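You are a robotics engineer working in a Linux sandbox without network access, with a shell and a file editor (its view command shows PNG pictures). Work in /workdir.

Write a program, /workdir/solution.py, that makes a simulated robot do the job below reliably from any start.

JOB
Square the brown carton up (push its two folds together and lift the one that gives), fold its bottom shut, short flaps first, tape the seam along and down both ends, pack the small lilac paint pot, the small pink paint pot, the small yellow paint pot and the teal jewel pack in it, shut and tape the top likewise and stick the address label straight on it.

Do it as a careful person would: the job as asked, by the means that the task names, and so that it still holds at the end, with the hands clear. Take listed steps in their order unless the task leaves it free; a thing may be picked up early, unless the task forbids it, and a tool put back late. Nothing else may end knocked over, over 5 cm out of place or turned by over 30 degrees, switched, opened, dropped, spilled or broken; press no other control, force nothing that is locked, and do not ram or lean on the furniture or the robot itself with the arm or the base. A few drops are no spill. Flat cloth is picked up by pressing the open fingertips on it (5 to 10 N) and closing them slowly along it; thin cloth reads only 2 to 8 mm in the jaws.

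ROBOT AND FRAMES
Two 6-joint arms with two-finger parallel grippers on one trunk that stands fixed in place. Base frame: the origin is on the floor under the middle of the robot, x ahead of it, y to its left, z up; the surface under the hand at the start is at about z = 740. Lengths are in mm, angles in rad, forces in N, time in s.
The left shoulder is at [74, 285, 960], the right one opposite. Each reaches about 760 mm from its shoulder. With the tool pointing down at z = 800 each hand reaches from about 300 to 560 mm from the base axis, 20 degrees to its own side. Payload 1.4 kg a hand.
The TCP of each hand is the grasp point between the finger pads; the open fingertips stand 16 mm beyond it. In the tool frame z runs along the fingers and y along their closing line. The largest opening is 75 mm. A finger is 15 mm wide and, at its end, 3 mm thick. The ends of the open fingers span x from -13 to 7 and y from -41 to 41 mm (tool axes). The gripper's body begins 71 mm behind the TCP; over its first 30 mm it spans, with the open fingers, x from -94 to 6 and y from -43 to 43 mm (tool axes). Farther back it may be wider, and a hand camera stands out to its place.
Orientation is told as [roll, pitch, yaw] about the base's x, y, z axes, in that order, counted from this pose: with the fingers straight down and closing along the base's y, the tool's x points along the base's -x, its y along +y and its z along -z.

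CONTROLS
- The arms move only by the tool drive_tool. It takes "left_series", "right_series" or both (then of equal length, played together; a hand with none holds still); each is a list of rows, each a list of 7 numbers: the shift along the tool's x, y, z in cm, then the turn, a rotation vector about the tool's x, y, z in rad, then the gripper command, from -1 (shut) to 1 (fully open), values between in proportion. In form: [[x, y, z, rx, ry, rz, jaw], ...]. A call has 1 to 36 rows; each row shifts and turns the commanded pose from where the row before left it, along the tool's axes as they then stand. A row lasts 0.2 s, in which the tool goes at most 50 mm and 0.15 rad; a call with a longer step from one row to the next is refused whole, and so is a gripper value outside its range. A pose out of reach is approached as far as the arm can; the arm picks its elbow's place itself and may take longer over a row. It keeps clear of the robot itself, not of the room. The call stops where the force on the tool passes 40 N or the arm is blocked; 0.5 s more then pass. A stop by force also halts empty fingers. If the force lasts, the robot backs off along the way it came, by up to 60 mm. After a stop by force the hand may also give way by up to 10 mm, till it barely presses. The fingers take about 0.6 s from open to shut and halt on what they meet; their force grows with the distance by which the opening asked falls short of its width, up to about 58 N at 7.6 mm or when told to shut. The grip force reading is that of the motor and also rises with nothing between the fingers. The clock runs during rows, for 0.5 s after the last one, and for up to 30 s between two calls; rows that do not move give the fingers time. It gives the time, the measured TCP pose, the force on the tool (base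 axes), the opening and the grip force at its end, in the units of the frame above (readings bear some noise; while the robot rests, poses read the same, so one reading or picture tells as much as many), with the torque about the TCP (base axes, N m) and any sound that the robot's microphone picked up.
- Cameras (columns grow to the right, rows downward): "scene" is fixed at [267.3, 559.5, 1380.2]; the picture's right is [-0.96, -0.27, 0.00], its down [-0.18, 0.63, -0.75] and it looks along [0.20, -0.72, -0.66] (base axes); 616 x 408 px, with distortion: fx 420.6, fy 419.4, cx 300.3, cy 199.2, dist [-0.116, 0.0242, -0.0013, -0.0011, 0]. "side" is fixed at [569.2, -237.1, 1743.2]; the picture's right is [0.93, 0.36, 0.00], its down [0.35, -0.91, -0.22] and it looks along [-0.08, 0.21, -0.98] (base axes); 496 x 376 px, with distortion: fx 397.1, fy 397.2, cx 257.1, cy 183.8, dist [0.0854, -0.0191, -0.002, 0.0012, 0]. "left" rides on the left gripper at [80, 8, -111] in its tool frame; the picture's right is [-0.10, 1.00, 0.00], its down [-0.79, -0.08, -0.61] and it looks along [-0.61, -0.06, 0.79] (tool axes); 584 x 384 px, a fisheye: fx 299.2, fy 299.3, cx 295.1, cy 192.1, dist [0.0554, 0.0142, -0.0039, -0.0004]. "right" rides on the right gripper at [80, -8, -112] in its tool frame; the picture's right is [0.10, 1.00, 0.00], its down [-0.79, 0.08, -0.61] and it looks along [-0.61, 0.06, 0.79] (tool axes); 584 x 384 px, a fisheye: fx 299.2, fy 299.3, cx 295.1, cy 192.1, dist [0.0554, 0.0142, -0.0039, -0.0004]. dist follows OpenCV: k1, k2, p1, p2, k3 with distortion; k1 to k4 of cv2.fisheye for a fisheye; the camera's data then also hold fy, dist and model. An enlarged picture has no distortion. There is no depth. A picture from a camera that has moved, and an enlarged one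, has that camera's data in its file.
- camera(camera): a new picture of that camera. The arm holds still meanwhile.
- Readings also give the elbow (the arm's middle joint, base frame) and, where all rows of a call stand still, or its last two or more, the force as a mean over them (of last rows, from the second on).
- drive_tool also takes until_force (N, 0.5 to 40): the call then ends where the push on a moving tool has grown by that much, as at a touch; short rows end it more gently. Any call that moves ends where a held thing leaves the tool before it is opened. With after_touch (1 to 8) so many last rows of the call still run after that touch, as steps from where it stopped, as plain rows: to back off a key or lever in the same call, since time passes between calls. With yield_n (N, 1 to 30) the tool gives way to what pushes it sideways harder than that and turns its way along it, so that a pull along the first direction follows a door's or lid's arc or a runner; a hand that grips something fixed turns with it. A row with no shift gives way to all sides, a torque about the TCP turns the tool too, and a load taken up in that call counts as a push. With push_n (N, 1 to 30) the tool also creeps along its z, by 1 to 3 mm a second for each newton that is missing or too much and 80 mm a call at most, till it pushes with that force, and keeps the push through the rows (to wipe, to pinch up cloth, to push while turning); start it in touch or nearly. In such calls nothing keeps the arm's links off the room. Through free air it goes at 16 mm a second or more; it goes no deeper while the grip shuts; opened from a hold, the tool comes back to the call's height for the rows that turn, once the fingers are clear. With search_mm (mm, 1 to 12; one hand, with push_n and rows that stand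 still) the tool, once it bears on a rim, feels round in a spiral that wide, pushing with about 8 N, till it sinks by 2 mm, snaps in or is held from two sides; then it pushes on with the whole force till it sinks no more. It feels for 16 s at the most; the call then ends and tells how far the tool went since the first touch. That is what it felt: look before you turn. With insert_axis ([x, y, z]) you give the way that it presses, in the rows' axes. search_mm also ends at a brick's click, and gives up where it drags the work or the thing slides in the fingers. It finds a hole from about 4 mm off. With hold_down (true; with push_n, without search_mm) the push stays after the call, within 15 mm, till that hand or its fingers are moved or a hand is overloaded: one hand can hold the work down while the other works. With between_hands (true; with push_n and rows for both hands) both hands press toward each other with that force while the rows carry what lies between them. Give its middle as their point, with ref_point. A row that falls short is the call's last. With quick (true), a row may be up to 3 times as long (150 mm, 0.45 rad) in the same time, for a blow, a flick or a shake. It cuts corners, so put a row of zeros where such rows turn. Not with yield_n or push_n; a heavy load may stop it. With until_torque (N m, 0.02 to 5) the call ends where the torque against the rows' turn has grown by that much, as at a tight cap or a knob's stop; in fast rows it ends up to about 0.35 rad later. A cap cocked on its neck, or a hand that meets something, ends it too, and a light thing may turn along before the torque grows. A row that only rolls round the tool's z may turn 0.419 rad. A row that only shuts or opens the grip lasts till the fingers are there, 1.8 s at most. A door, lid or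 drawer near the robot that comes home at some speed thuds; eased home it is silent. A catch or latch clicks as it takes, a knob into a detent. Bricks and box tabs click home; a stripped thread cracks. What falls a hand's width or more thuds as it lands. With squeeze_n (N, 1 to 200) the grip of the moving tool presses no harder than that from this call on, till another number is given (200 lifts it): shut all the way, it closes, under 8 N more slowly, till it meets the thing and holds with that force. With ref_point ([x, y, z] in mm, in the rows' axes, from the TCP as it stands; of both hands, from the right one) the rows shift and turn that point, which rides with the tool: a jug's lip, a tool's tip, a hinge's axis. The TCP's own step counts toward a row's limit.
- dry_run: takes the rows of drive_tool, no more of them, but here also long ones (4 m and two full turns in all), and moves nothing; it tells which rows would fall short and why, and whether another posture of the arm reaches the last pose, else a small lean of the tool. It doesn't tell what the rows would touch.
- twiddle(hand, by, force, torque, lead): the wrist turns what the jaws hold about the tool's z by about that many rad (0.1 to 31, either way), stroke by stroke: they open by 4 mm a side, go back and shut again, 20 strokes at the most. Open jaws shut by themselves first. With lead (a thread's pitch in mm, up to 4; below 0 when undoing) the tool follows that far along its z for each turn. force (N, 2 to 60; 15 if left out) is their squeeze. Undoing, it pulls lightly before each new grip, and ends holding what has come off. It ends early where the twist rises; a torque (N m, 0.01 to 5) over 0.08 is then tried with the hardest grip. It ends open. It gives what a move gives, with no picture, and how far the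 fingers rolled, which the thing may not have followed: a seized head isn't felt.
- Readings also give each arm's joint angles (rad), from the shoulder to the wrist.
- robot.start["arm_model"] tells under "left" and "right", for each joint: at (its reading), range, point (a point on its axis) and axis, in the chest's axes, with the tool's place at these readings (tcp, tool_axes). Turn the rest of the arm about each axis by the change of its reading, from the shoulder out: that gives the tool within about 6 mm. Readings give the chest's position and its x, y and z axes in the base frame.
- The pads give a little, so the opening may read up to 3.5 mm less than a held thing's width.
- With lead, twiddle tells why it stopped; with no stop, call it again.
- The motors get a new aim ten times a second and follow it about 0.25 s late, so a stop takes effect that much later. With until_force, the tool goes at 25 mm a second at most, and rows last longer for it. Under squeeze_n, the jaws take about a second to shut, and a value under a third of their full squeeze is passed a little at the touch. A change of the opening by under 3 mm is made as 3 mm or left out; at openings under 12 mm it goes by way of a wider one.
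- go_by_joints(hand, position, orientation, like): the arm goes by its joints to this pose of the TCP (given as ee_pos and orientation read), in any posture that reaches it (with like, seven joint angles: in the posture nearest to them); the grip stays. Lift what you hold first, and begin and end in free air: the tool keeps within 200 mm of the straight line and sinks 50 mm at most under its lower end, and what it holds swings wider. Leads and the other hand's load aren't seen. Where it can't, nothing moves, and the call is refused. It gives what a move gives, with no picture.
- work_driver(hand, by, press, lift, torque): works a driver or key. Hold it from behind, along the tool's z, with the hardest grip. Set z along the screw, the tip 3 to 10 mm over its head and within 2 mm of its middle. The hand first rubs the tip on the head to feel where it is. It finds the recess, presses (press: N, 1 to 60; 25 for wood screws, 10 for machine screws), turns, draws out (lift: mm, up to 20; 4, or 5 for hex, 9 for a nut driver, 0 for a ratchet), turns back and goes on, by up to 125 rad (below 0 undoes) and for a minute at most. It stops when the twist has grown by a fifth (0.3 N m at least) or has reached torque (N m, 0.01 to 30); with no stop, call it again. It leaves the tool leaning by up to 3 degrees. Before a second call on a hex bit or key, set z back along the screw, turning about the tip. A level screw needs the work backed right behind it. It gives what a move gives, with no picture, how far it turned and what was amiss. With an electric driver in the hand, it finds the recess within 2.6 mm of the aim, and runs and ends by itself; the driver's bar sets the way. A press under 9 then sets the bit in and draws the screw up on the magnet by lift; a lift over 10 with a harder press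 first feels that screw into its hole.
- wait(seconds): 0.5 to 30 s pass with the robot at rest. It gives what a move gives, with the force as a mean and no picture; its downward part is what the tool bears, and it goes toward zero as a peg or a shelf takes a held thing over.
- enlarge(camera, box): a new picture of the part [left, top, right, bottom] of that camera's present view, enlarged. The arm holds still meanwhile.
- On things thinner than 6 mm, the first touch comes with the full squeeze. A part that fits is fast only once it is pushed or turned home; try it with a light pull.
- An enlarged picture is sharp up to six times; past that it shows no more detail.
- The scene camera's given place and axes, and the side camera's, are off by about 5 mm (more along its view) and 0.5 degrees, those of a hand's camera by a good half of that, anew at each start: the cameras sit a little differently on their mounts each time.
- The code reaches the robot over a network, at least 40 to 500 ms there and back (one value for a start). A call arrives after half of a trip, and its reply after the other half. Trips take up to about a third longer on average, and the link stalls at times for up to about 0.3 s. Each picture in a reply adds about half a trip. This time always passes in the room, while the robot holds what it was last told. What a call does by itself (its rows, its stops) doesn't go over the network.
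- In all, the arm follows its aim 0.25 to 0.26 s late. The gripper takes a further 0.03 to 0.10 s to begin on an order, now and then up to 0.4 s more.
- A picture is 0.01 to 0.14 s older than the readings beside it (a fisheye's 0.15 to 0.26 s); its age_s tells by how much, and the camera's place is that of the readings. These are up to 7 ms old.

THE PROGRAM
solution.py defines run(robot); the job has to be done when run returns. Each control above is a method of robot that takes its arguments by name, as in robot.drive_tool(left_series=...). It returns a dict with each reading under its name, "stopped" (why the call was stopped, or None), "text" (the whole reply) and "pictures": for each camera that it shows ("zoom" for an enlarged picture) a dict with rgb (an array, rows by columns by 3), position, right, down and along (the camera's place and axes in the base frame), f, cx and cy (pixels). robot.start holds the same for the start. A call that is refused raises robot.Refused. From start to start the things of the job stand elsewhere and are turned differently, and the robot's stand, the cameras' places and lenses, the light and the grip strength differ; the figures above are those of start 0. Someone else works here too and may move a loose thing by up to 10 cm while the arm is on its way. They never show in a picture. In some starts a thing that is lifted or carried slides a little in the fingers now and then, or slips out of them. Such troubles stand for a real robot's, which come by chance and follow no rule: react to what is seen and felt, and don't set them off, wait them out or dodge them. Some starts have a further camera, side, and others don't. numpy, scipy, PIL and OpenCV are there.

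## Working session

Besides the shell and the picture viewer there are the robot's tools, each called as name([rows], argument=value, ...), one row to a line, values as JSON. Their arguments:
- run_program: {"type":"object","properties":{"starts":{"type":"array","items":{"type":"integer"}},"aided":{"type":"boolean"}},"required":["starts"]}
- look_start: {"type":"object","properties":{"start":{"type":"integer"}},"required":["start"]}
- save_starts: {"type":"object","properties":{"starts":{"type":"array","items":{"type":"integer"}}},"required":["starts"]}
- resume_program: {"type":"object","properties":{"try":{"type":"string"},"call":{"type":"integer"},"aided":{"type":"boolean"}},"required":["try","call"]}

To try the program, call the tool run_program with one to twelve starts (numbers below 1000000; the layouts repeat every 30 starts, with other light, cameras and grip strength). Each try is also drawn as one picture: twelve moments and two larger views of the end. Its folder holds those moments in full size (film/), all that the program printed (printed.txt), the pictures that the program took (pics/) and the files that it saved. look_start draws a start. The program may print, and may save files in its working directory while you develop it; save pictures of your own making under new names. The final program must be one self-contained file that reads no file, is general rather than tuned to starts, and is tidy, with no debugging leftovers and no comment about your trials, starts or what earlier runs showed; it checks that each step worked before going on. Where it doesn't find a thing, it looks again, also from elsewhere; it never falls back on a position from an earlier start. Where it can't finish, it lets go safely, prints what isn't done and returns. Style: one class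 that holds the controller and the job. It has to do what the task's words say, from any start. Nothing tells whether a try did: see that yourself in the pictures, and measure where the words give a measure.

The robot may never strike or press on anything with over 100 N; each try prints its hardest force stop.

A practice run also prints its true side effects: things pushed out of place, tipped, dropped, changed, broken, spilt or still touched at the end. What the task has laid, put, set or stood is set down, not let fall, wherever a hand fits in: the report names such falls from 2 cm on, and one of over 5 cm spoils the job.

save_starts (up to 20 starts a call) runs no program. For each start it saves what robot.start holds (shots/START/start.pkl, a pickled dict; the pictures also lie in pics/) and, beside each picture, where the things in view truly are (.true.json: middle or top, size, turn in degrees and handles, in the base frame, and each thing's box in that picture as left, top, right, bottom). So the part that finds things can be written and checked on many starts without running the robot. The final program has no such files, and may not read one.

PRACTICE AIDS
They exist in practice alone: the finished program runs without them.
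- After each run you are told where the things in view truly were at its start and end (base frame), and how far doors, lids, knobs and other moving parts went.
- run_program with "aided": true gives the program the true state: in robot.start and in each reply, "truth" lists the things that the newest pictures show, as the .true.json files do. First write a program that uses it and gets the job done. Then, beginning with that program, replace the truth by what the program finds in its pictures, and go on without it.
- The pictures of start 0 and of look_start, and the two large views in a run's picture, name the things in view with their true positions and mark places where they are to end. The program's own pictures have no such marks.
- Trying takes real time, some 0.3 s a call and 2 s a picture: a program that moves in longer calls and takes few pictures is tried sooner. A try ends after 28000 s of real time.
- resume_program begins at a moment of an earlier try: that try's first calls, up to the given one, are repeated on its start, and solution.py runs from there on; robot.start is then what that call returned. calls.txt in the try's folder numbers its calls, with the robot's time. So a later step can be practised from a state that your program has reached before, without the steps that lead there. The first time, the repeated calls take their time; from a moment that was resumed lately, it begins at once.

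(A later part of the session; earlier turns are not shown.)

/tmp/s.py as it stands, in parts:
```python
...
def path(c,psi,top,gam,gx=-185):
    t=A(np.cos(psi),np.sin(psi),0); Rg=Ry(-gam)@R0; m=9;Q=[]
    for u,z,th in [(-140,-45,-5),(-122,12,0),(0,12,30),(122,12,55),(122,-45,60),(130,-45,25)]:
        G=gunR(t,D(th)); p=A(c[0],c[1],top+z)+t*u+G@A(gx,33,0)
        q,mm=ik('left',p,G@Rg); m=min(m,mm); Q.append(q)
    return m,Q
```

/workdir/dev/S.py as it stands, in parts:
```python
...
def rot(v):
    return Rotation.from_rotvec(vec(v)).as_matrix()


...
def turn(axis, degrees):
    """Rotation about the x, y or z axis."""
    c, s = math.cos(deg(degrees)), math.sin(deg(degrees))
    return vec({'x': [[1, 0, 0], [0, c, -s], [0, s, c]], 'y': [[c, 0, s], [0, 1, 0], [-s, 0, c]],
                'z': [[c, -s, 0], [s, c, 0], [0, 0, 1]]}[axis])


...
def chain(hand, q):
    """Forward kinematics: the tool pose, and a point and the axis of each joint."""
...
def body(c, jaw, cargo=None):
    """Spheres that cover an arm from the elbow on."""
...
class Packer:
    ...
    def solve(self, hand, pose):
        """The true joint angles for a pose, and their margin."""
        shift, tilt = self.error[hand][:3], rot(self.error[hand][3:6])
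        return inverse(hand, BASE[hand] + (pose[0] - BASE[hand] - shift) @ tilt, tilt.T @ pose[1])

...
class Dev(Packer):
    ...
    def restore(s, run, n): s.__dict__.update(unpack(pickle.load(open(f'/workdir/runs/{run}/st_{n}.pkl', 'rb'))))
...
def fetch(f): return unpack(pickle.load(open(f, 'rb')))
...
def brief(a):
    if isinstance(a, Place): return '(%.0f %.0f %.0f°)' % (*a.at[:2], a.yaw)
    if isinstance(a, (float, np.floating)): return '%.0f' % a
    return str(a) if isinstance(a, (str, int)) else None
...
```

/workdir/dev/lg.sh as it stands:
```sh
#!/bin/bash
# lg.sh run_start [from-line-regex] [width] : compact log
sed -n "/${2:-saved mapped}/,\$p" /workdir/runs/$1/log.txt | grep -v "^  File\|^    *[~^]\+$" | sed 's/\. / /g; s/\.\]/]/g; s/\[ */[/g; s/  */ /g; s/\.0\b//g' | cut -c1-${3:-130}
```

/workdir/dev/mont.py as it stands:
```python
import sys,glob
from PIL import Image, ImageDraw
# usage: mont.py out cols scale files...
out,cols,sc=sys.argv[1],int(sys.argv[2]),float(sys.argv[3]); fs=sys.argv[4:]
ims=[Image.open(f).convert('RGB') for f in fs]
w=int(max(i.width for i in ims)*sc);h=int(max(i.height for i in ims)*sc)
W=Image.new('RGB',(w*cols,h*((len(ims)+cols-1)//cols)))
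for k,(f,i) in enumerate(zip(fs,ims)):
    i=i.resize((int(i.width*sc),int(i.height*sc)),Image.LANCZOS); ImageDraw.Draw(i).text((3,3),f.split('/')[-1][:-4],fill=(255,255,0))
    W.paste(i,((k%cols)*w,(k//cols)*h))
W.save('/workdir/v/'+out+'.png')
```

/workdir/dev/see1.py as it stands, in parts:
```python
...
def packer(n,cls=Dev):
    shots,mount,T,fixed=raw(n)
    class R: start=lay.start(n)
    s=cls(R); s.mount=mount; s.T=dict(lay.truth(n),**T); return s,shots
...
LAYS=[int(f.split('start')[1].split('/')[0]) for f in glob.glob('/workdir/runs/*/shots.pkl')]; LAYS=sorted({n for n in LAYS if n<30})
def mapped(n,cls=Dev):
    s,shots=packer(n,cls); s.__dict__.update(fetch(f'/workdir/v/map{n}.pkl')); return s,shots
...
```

```bash
cd /workdir; dev/lg.sh 070_start5 "resumed" 140 | grep -v " T: "; cat src/k_pack.py; cd runs/070_start5/pics; python3 ../../../dev/mont.py a 5 .55 $(ls *zoom.png | sed -n '3,$p')
```

```text
resumed /workdir/runs/069_start5/log.txt 299
#299 t623 > tape
#299 t623 >> tape_seam
#303 grip [-198.9 33.7 759.5] turned [0 -2.6 -0.5] centre err [3.5 -0.4 -0.2]
#307 saw carton (401 11 24°) [917 93 48 90 51 87] m0.93 err [-1.6 3.3] 0.3°
#308 leg 1 r err [-3 3 11] F [-1 -1 6] w0 
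#310 leg 2 r err [-4 5 -0] F [-0 2 20] w0 
#316 roller [-136.8 11.4 -63.9] lag [-1.5 -7.5 6.9] lean -1 axis [-0.7 2 ] F [-1 0 -2]
#320 roller [-124.9 2.1 -58.3] lag [0.6 1.9 1.3] lean -0 axis [-0.4 -0.1] F [-5 -5 -4]
#321 note: None heard: rip
#322 roller [-125.1 4.2 -27.7] lag [0.8 -0.2 3.7] lean -0 axis [-0.2 0.3] F [-5 -0 -8]
#324 roller [-95.5 1 16.7] lag [-8.8 3.3 -0.7] lean 6 axis [-1.4 -0.6] F [-1 5 -8]
#325 note: None heard: rip, rip
#326 roller [-42.4 0.1 11 ] lag [-0.8 4.6 1 ] lean 9 axis [-0 -0.4] F [-2 2 6]
#326 leg 5 l err [-1 -4 -1] F [-3 1 6] w22 
#327 leg 3 r err [1 0 -1] F [4 1 -1] w0 
#328 note: None heard: rip, rip, rip
#329 roller [88.7 1.6 12 ] lag [5 4.2 -0 ] lean 10 axis [-0.3 -0.2] F [-4 2 7]
#329 leg 6 l err [-2 -5 0] F [-5 0 7] w22 
#330 leg 4 r err [-4 1 1] F [-1 -3 17] w0 
#331 note: None heard: rip, rip
#333 roller [136.9 0.7 -17.1] lag [-0.3 2.8 -2.9] lean 55 axis [-0.2 -0.5] F [1 -1 -1]
#334 note: None heard: rip
#335 roller [126.2 -0.4 -49.2] lag [1.3 3.8 -7.8] lean 57 axis [-0.4 -0.7] F [3 -0 -0]
#335 leg 8 l err [-2 -4 10] F [3 1 -0] w22 
#336 note: None heard: snap
#337 roller [133.8 -2.3 -47.6] lag [0.8 5.8 -9.4] lean 25 axis [-0.2 -1.2] F [10 -2 -2]
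#339 roller [154.1 -0.8 35.5] lag [-1.6 4.4 5.5] lean 25 axis [-0.2 -0.4] F [-0 1 -7]
#339 leg 10 l err [2 -3 -5] F [-1 0 -7] w22 
#340 leg 5 r err [-0 1 -1] F [0 2 -2] w0 
#341 t725 >> lay_gun (416 469 69°)
#347 t740 >> inspect carton
#353 saw carton (393 5 28°) [917 92 85 89 86 83] m0.91 err [0.2 3.1] -0.3°
== saved tape1 at call 353 t 747.9
#354 t748 > flip
#354 t748 >> choose_station carton (400 20 25°) 50 70
 station (393 5 28°) 14
#360 saw carton (393 5 28°) [917 93 89 89 80 81] m0.80 err [0.2 3.2] -0.3°
#361 leg 1 l err [-2 -2 -2] F [-1 4 2] w0 r err [-5 -0 -3] F [0 -2 2] w0 
#365 leg 2 l err [-4 -2 -3] F [-6 9 1] w0 r err [1 -3 -3] F [6 -7 -3] w0 
#368 leg 3 l err [-4 -2 -6] F [-7 3 -2] w0 r err [3 -0 2] F [-1 -6 -1] w0 
#371 leg 4 l err [-2 -3 -2] F [-2 5 2] w0 r err [1 -1 0] F [3 -6 2] w0 
#373 leg 5 l err [-1 -4 -7] F [4 0 -1] w0 r err [3 1 5] F [-7 -0 1] w0 
#374 t796 >> inspect carton
#380 saw carton (432 24 27°) [843 88 -1 -0 -0 -1] m0.76 err [5.1 5.8] 0.4°
== saved flip at call 380 t 807.3
#380 t807 > pack
#380 t807 >> choose_station carton (380 -40 50°) 0 70
 station (355 -40 50°) 14
#380 t807 >> relocate jewel pack 0
#380 t807 >>> take jewel pack 0
#386 saw jewel pack (260 -113 6°) m0.68 err [2.9 1.5] -0.4°
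#391 saw jewel pack (259 -112 6°) m0.68 err [2 2.5] 0°
#392 leg 1 r err [-5 -5 -2] F [1 -0 2] w63 
#395 note: None right hand out of reach, approached as far as the arm can: row 4 (row 4: the arm would meet the robot's body; short by 6 mm 
#396 leg 2 r err [0 0 0] F [-1 -1 2] w63 ended early
#398 leg 3 r err [-0 -0 0] F [0 -0 -3] w52 
#398 t839 >>> convey jewel pack
#401 leg 1 r err [-5 -2 -2] F [0 -1 1] w52 
#403 leg 2 r err [-1 -0 -1] F [-0 -1 2] w52 
#405 leg 3 r err [2 -0 -2] F [-0 0 -2] w58 
#405 t852 >> bring (355 -40 50°)
#411 saw carton (430 23 28°) [843 88 1 -2 -0 0] m0.67 err [3.4 5.1] 1°
#412 leg 1 l err [-2 -4 -1] F [-4 2 1] w0 r err [-3 -1 -2] F [5 0 -1] w0 
#415 leg 2 l err [1 -2 1] F [-7 8 4] w0 r err [0 -3 -4] F [9 -5 -1] w0 
#417 leg 3 l err [-6 -1 -5] F [0 0 -3] w0 r err [-2 -0 -0] F [-4 -1 1] w0 
#419 leg 4 l err [-4 -2 -4] F [3 -1 -2] w0 r err [3 -0 2] F [-7 1 1] w0 
#424 saw carton (357 -36 47°) [843 88 2 1 -1 -0] m0.74 err [5 8.5] -1°
#424 t878 >> choose_station carton (380 -40 50°) 0 110
 station (357 -36 47°) 14
#424 t878 >> put_in lilac pot
#424 t878 >>> take lilac pot
#430 saw lilac pot (525 -410 1°) m0.94 err [4.8 1.4] 
#435 saw lilac pot (524 -408 1°) m0.90 err [4.2 3 ] 
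#436 leg 1 r err [-0 27 13] F [1 7 5] w64 
#439 leg 2 r err [-1 28 2] F [1 12 9] w63 
#442 leg 3 r err [-7 26 -18] F [-1 8 -7] w42 
#442 t914 >>> convey lilac pot
#451 saw carton (357 -37 48°) [843 88 0 0 3 -0] m0.64 err [4.2 7.4] -0.4°
#452 leg 1 r err [-1 -1 0] F [1 0 2] w42 
#454 note: None the right forearm leant on something, up to 9 N
#454 leg 2 r err [22 21 18] F [-0 0 4] w42 
#456 note: 'stopped in row 2 (right hand): the arm was blocked (forearm on something outside); the commanded pose is now the measured one' t
#458 leg 3 r err [0 1 -6] F [-1 1 -3] w55 
#460 t947 >> choose_station carton (380 -40 50°) 0 70
 station (357 -37 48°) 14
#460 t947 >> put_in pink pot
#460 t947 >>> take pink pot
#464 saw pink pot (420 -441 -36°) m0.97 err [3.5 2.1] 
#468 saw pink pot (419 -441 -36°) m0.91 err [2.2 1.8] 
#469 leg 1 r err [-14 39 20] F [-1 13 9] w63 
#472 leg 2 r err [-12 38 27] F [2 14 22] w63 
#474 note: 'stopped in row 2 (right hand): the arm was blocked (forearm on something outside); the commanded pose is now the measured one' t
#476 note: None the right forearm leant on something, up to 9 N
#476 leg 0 r err [-17 39 -23] F [1 9 -7] w63 
#477 note: None the right forearm leant on something, up to 9 N
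#480 saw pink pot (418 -447 -36°) m0.97 err [3.3 1.8] 
#481 note: 'stopped in row 7 (right hand): the arm was blocked (hand on something outside); the commanded pose is now the measured one' the 
#482 note: None the right forearm leant on something, up to 9 N
#485 saw pink pot (420 -448 -36°) m0.98 err [5.1 1.3] 
#486 note: None the right forearm leant on something, up to 14 N
#486 leg 1 r err [-3 26 18] F [-2 8 4] w65 
#487 note: None the right forearm leant on something, up to 16 N
#488 note: None the right forearm leant on something, up to 5 N
#489 note: None the right forearm leant on something, up to 4 N
#489 leg 2 r err [3 26 27] F [4 11 21] w65 
#491 note: None the right forearm leant on something, up to 15 N
#492 note: None the right forearm leant on something, up to 11 N
#493 note: None the right forearm leant on something, up to 9 N
#493 leg 0 r err [-14 27 -15] F [0 8 -7] w64 
#494 note: None the right forearm leant on something, up to 6 N
#497 saw pink pot (418 -450 -36°) m0.97 err [2.7 1.6] 
#498 note: 'stopped in row 8 (right hand): the arm was blocked (hand on something outside); the commanded pose is now the measured one' the 
#499 note: None the right forearm leant on something, up to 16 N
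#502 saw pink pot (417 -451 -36°) m0.98 err [1.7 1.4] 
#503 note: 'stopped in row 3 (right hand): the arm was blocked; the commanded pose is now the measured one' the right forearm leant on somet
#503 leg 1 r err [0 0 0] F [-2 4 0] w63 stopped in row 3 (right hand): the arm was blocked; the commanded pose is now the measured one
#504 note: None the right forearm leant on something, up to 8 N
#504 leg 2 r err [-2 27 27] F [-3 10 10] w62 
#505 note: None the right forearm leant on something, up to 5 N
#506 note: None the right forearm leant on something, up to 19 N
#507 note: None the right forearm leant on something, up to 16 N
#508 note: None the right forearm leant on something, up to 15 N
#508 leg 0 r err [-22 28 -15] F [0 10 -7] w64 
#509 note: None the right forearm leant on something, up to 15 N
#512 saw pink pot (416 -455 -36°) m0.96 err [2.6 1.5] 
#513 note: 'stopped in row 7 (right hand): the arm was blocked; the commanded pose is now the measured one' the right forearm leant on somet
#514 note: None the right forearm leant on something, up to 15 N
#517 saw pink pot (415 -455 -36°) m0.86 err [1.9 0.9] 
#518 note: 'stopped in row 3 (right hand): the arm was blocked; the commanded pose is now the measured one' the right forearm leant on somet
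#518 leg 1 r err [0 0 0] F [-3 2 -1] w63 stopped in row 3 (right hand): the arm was blocked; the commanded pose is now the measured one
#519 note: None the right forearm leant on something, up to 15 N
#519 leg 2 r err [-4 30 27] F [-10 12 7] w62 
#520 note: None the right forearm leant on something, up to 12 N
#521 note: None the right forearm leant on something, up to 24 N
#522 note: None the right forearm leant on something, up to 23 N
#523 note: 'stopped in row 5 (right hand): the arm was blocked; the commanded pose is now the measured one' the right forearm leant on somet
#523 leg 0 r err [0 0 0] F [1 1 1] w64 stopped in row 5 (right hand): the arm was blocked; the commanded pose is now the measured one
 try: r = f(s, *a, **k)
 self.take(name)
 try: r = f(s, *a, **k)
 raise Trouble(f'the {name} does not come up')
<run_path>.Trouble: the pink pot does not come up

    # ------------------------------------------------------------ turning over and packing

    @staticmethod
    def flipping(hand, R):
        """Pinched near its near end, the carton swings down, is set on its far edge and rolls on onto its taped bottom."""
        out = vec(0, SIDE[hand], 0)

        def pinch(x, z, spin=0, gap=0, force=5.5):
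            return touch(vec(x, 0, z) + out * (78.5 + gap), turn('y', spin) @ R, -out, -force * out)

        arc = [(-15 + 220 * s, TABLE + 220 * c, 10) for c, s, _ in map(heading, (10, 20, 30, 38))]
        return ([pinch(-85, 838, 0, 35, 0)], [pinch(-85, 826, 0, 12, 0)], [pinch(-85, 826)],
                [pinch(-70, 880, -5), pinch(-40, 935, -15), pinch(-15, 972, -25), pinch(-15, 972, 10)],
                [pinch(*point) for point in (*arc, (125, 880, 10), (125, 838, 10))], [pinch(125, 838, 10, 0, 0), pinch(125, 845, 10, 40, 0)])

    def turning(self):
        return {h: (self.flipping, [(R,) for R in self.pinches(vec(0, SIDE[h], 0), bearing(vec(*WORK, 0) - BASE[h]) - 25)])
                for h in HANDS}

    def flip(self):
        for _ in range(3):
            self.set_up(25, range(-24, 25, 6), [self.turning()], sweep=50)
            plan, place = self.approach('carton', self.turning()), self.places['carton']
            self.follow(plan, 1, step=12)
            self.settle(*HANDS)
            self.follow(plan, 2, step=4, hold=2)
            self.follow(plan, 3, step=7, swing=.05, hold=3)
            if norm(self.pose('left')[0] - self.pose('right')[0]) < norm(self.goal['left'].p - self.goal['right'].p) - 18:
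                self.move(**{h: shifted(self.goal[h], 40 * SIDE[h] * heading(place.yaw + 90), force=STILL) for h in HANDS})
                self.inspect('carton')
                continue
            self.follow(plan, 4, step=6, swing=.05, hold=3)
            self.follow(plan, 5, step=10)
            self.note('carton', Place(place.at + 38 * heading(place.yaw), place.yaw, (RIM['top'], 90, 0, 0, 0, 0)))
            now = self.inspect('carton')
            if (now.at - place.at) @ heading(place.yaw) < 125:
                return
            self.note('carton', now._replace(shape=place.shape))
        raise Trouble('the carton does not turn over')

    @staticmethod
    def lowering(hand, name, hold, R):
        """The hand leans inside the carton so that what it holds comes down in its quarter of the floor."""
        foot, cargo = hold
        way = Way(vec(*SLOTS[name], FLOOR + 3 - ((cargo[:, :3] - foot) @ R[2]).min()) - R @ foot, R, 0, STILL, cargo)
        over = Way(way.p * (.5, .3, 0) + UP * 968, turn('y', -18) @ R if R[0, 2] < .15 else R, 0, STILL, cargo)
        ajar = way._replace(jaw=56, cargo=cargo[:0])
        halfway = shifted(way, 85 * UP - way.p * (0, .3, 0))
        return ([over], [halfway, shifted(way, 45 * UP)], [way],
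                [shifted(ajar, 40 * UP), *(w._replace(jaw=56, cargo=ajar.cargo) for w in (halfway, over))])

    def packing(self, name, hold):
        """The task of setting one of the goods in the carton; its styles are sorted by the room that they leave."""
        walls_ = [block(STILL, turn('z', angle), (half, -115, TABLE), (half + 4, 115, RIM['top'] + FLAP))
                  for angle, half in ((0, 110), (180, 110), (90, 75), (-90, 75))]
        foot, cargo = hold
        upright, rated = unit(cargo[:, :3].mean(0) - foot), []
        for azimuth, sideways, tilt in itertools.product((0, -10, 10), (12, 17, 22), range(-12, 25, 3)):
            R = lean(azimuth, sideways * np.sign(SLOTS[name][1]), tilt)
            way = self.lowering('right', name, hold, R)[2][0]
            spheres = gripper(56)
            gap = room(np.c_[way.p + spheres[:, :3] @ R.T, spheres[:, 3]], walls_).min()
            slant = math.degrees(math.acos((R @ upright)[2]))
            rated.append((min(gap, 10) - max(slant - 20, 0) / 2 - abs(azimuth) / (3 if name == 'jewel pack' else 10), R))
        rated.sort(key=lambda pair: -pair[0])
        return {'right': (self.lowering, [(name, hold, R) for value, R in rated[:16] if value > rated[0][0] - 5])}

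    def put_in(self, name):
        for _ in range(4):
            if name not in self.places:
                self.seek(name)
            upright = [style for style in self.grasps(name, self.places[name]) if style[2] <= 24]
            if self.rehearse(name, self.places[name], [{'right': (self.grasping, upright)}], GOODS)[0] < 5:
                self.relocate(name, np.zeros((0, 4)), [])
            self.take(name)
            task = self.packing(name, self.hold)
            first = self.styled('right', self.places['carton'], *task['right'], ('carton', 'table', *HANDS))[0][0][0]
            if not self.convey(name, first):
                continue
            plan = self.approach('carton', task)
            if not self.holds(name):
                continue
            self.follow(plan, 1, step=12)
            self.settle('right')
            self.follow(plan, 2, step=6)
            self.settle('right', tries=1)
            self.grip('right', 56)
            self.cargo['right'] = None
            self.follow(plan, 3, step=14, hold=4)
            carton = self.places['carton']
            self.places[name] = Place(carton.at + turn('z', carton.yaw) @ vec(*SLOTS[name], FLOOR - TABLE), carton.yaw)
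            self.packed[name] = fit([self.look('right')], KINDS[name].model, self.forget(name), (8, 10), 16)
            return
        raise Trouble(f'the {name} does not get into the carton')

    def pack(self):
        tasks = [self.packing(name, hold_of(name, Place(STILL, 0), self.grasping('right', name, 0, 12)[2][0])) for name in GOODS]
        for k, name in enumerate(GOODS):
            self.set_up(50, range(-30, 31, 10), tasks[k:], (380, -40), overhang=35)
            self.put_in(name)
```

View /workdir/v/a.png

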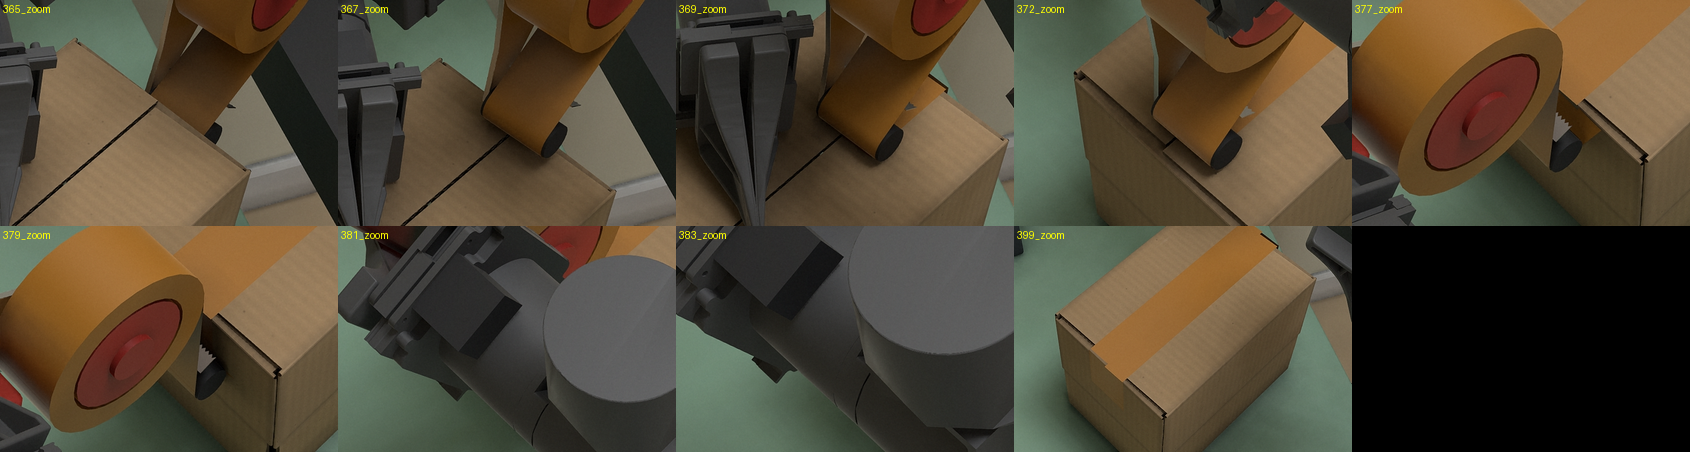

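```bash
cd /workdir/runs/070_start5; ls pics | grep png | tr '\n' ' ' | cut -c1-1500; ls film; grep -n "#454\|#456\|#474\|#395" log.txt | cut -c1-420
```

```text
344_left.png 345_scene.png 346_side.png 349_scene.png 350_side.png 354_scene.png 355_side.png 356_right.png 358_scene.png 359_zoom.png 363_zoom.png 365_zoom.png 367_zoom.png 369_zoom.png 372_zoom.png 377_zoom.png 379_zoom.png 381_zoom.png 383_zoom.png 395_scene.png 396_side.png 397_left.png 398_right.png 399_zoom.png 402_scene.png 403_side.png 404_left.png 405_right.png 407_scene.png 411_scene.png 414_scene.png 417_scene.png 419_scene.png 422_scene.png 423_side.png 424_left.png 425_right.png 428_scene.png 429_side.png 430_left.png 431_right.png 433_scene.png 434_side.png 435_left.png 436_right.png 453_scene.png 454_side.png 455_left.png 456_right.png 458_scene.png 461_scene.png 463_scene.png 465_scene.png 466_scene.png 467_side.png 468_left.png 469_right.png 472_scene.png 473_side.png 474_left.png 475_right.png 477_scene.png 478_side.png 479_left.png 480_right.png 493_scene.png 494_side.png 495_left.png 496_right.png 498_side.png 500_side.png 504_side.png 505_right.png 507_scene.png 508_side.png 509_right.png 511_scene.png 512_side.png 513_right.png 523_scene.png 524_side.png 525_right.png 528_scene.png 529_side.png 530_right.png 540_scene.png 541_side.png 542_right.png 545_scene.png 546_side.png 547_right.png 555_scene.png 556_side.png 557_right.png 560_scene.png 561_side.png 562_right.png 
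00_564s.png
01_633s.png
02_690s.png
03_762s.png
04_783s.png
05_808s.png
06_866s.png
07_879s.png
08_899s.png
09_959s.png
10_1016s.png
11_1063s.png
64:#395 note: None right hand out of reach, approached as far as the arm can: row 4 (row 4: the arm would meet the robot's body; short by 6.0 mm and 0.0 rad)
98:#454 note: None the right forearm leant on something, up to 9 N
99:#454   leg 2 r err [22. 21. 18.] F [-0.  0.  4.] w42 
101:#456 note: 'stopped in row 2 (right hand): the arm was blocked (forearm on something outside); the commanded pose is now the measured one' the right forearm leant on something, up to 17 N stopped in row 2 (right hand): the arm was blocked (forearm on something outside); the commanded pose is now the measured one
112:#474 note: 'stopped in row 2 (right hand): the arm was blocked (forearm on something outside); the commanded pose is now the measured one' the right forearm leant on something, up to 16 N stopped in row 2 (right hand): the arm was blocked (forearm on something outside); the commanded pose is now the measured one
```

View /workdir/runs/070_start5/film.png

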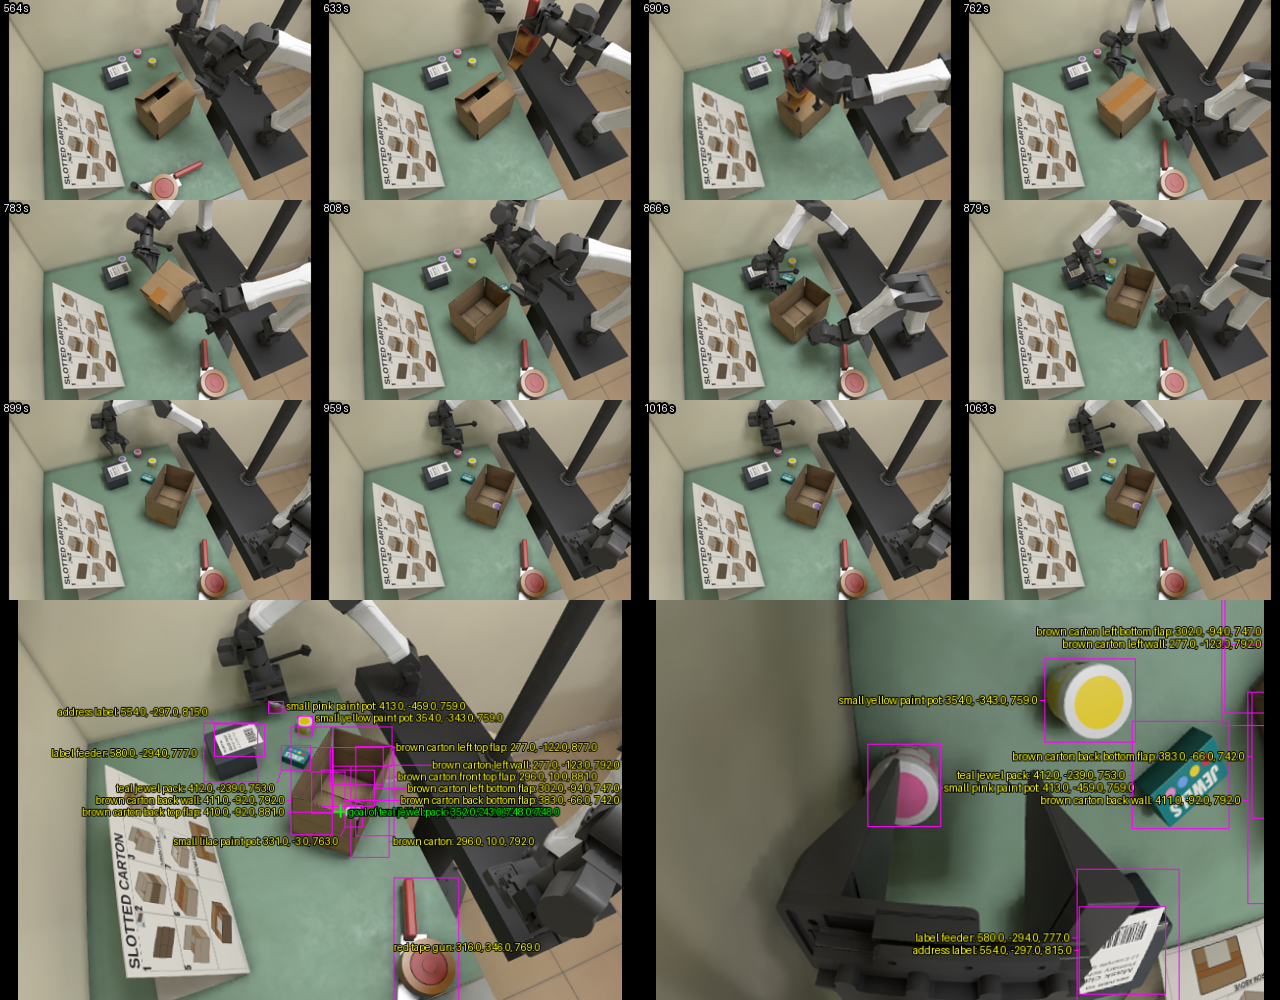

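```bash
cd /workdir/v; export OMP_NUM_THREADS=1 OPENBLAS_NUM_THREADS=1; ls ../runs/070_start5/views | grep right | tr '\n' ' '; cat > t.py <<'E'
import sys; sys.path.insert(0,'../dev')
from see1 import *
s,_=packer(5); s.restore('070_start5',380); print(s.table)
for f in sorted(glob.glob('../runs/070_start5/views/*right.pkl'))[-11:]:
    v=fetch(f)[0]; o,A=s.mount['right']; e=s.error['right']
    R=v.R@(A@rot(e[15:18])).T; p=v.at-R@(o+e[12:15]); q=s.solve('right',(p,R))[0]; sp=body(chain('right',q),64)
    y=((sp[:,:3]-s.table.at)@turn('z',s.table.yaw))[:,1]-sp[:,3]; k=y.argmin()
    print(f[-14:],p,np.degrees(q),'min',round(y[k]),k-len(sp),sp[k],'arm',y[-11:].round())
import json
for n in LAYS:
    t,_=mapped(n); print(n,brief(t.table),round(t.table.shape[0]),end=' | ')
E
python3 t.py; cd ../runs/070_start5/pics; python3 ../../../dev/mont.py a 3 1.0 498_side.png 500_side.png 504_side.png 496_right.png 528_scene.png 529_side.png
```

```text
313_right.pkl 353_right.pkl 360_right.pkl 380_right.pkl 386_right.pkl 391_right.pkl 411_right.pkl 424_right.pkl 430_right.pkl 435_right.pkl 451_right.pkl 460_right.pkl 464_right.pkl 468_right.pkl 480_right.pkl 485_right.pkl 497_right.pkl 502_right.pkl 512_right.pkl 517_right.pkl Place(at=array([ 202.6, -495.5,    0. ]), yaw=np.float64(0.5), shape=(np.float64(941.4447765887865),), match=1, doubt=None)
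/435_right.pkl [ 538.9 -379.3  853.9] [-14.6  62.   43.6  73.8  86.6  56.2] min 8 -49 [ 525.7 -483.7  886.9    1. ] arm [93. 84. 74. 65. 55. 46. 37. 27. 22. 27. 13.]
/451_right.pkl [339.7 -46.8 964.8] [ 36.2  38.1  60.6  84.9  70.1 -26.4] min 266 -11 [ 207.7 -191.9 1167.6   38. ] arm [266. 287. 308. 328. 349. 370. 391. 412. 423. 410. 442.]
/460_right.pkl [337.8 -46.5 961.8] [ 36.5  38.5  60.8  85.   70.1 -26.8] min 267 -11 [ 208.2 -190.4 1166.6   38. ] arm [267. 288. 309. 330. 351. 373. 394. 415. 425. 412. 444.]
/464_right.pkl [ 372.6 -411.1  851.1] [-19.   11.7 125.2  21.6  89.8  -1.7] min 18 -63 [ 382.1 -474.9  905.7    1. ] arm [134. 124. 114. 104.  94.  84.  74.  64.  53.  55.  37.]
/468_right.pkl [ 399.2 -399.3  857.8] [-18.1  41.7  80.8  66.6  85.4   0.7] min 6 -1 [ 513.4 -448.6  994.4   38. ] arm [96. 85. 74. 63. 53. 42. 31. 20. 15. 24.  6.]
/480_right.pkl [ 366.1 -406.9  841.2] [-19.9  12.9 126.   21.6  87.6  -1.3] min 19 -63 [ 376.  -473.9  892.6    1. ] arm [131. 121. 111. 100.  90.  80.  70.  59.  48.  51.  33.]
/485_right.pkl [ 404.5 -419.   842.2] [-18.2  41.6  83.5  60.5  87.9 -12.5] min 6 -1 [ 514.  -448.9  986.7   38. ] arm [96. 86. 75. 64. 53. 43. 32. 21. 16. 23.  6.]
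/497_right.pkl [ 370.4 -406.   845.8] [-20.   12.5 125.6  21.6  86.7  -0.7] min 19 -63 [ 378.7 -473.8  896.4    1. ] arm [132. 121. 111. 100.  90.  80.  69.  59.  48.  50.  32.]
/502_right.pkl [ 406.7 -421.   848.2] [-18.1  41.8  81.7  62.2  88.5 -12.6] min 5 -63 [ 455.  -486.8  878.7    1. ] arm [96. 86. 75. 64. 53. 42. 32. 21. 16. 23.  6.]
/512_right.pkl [ 362.7 -406.1  849. ] [-20.4  12.5 124.2  25.5  86.5  -2.3] min 19 -63 [ 375.1 -474.2  898.8    1. ] arm [131. 121. 110.  99.  88.  77.  67.  56.  45.  48.  29.]
/517_right.pkl [ 389.6 -418.2  847.1] [-18.6  40.   85.6  61.9  88.7 -11.1] min 6 -1 [ 504.3 -449.3  988.1   38. ] arm [97. 86. 75. 64. 53. 42. 31. 20. 15. 23.  6.]
0 (245 -492 0°) 942 | 1 (195 -544 0°) 938 | 2 (158 -597 1°) 934 | 3 (249 -547 0°) 940 | 4 (662 -393 45°) 940 | 5 (202 -496 0°) 942 | 6 (658 -389 45°) 937 | 7 (240 -540 0°) 938 | 8 (198 -498 0°) 940 | 9 (190 -550 0°) 940 | 10 (297 -544 0°) 938 | 11 (188 -545 -0°) 940 | 12 (656 -395 45°) 937 | 13 (246 -498 0°) 940 | 15 (591 -116 45°) 772 | 24 (247 -495 0°) 941 | 
```

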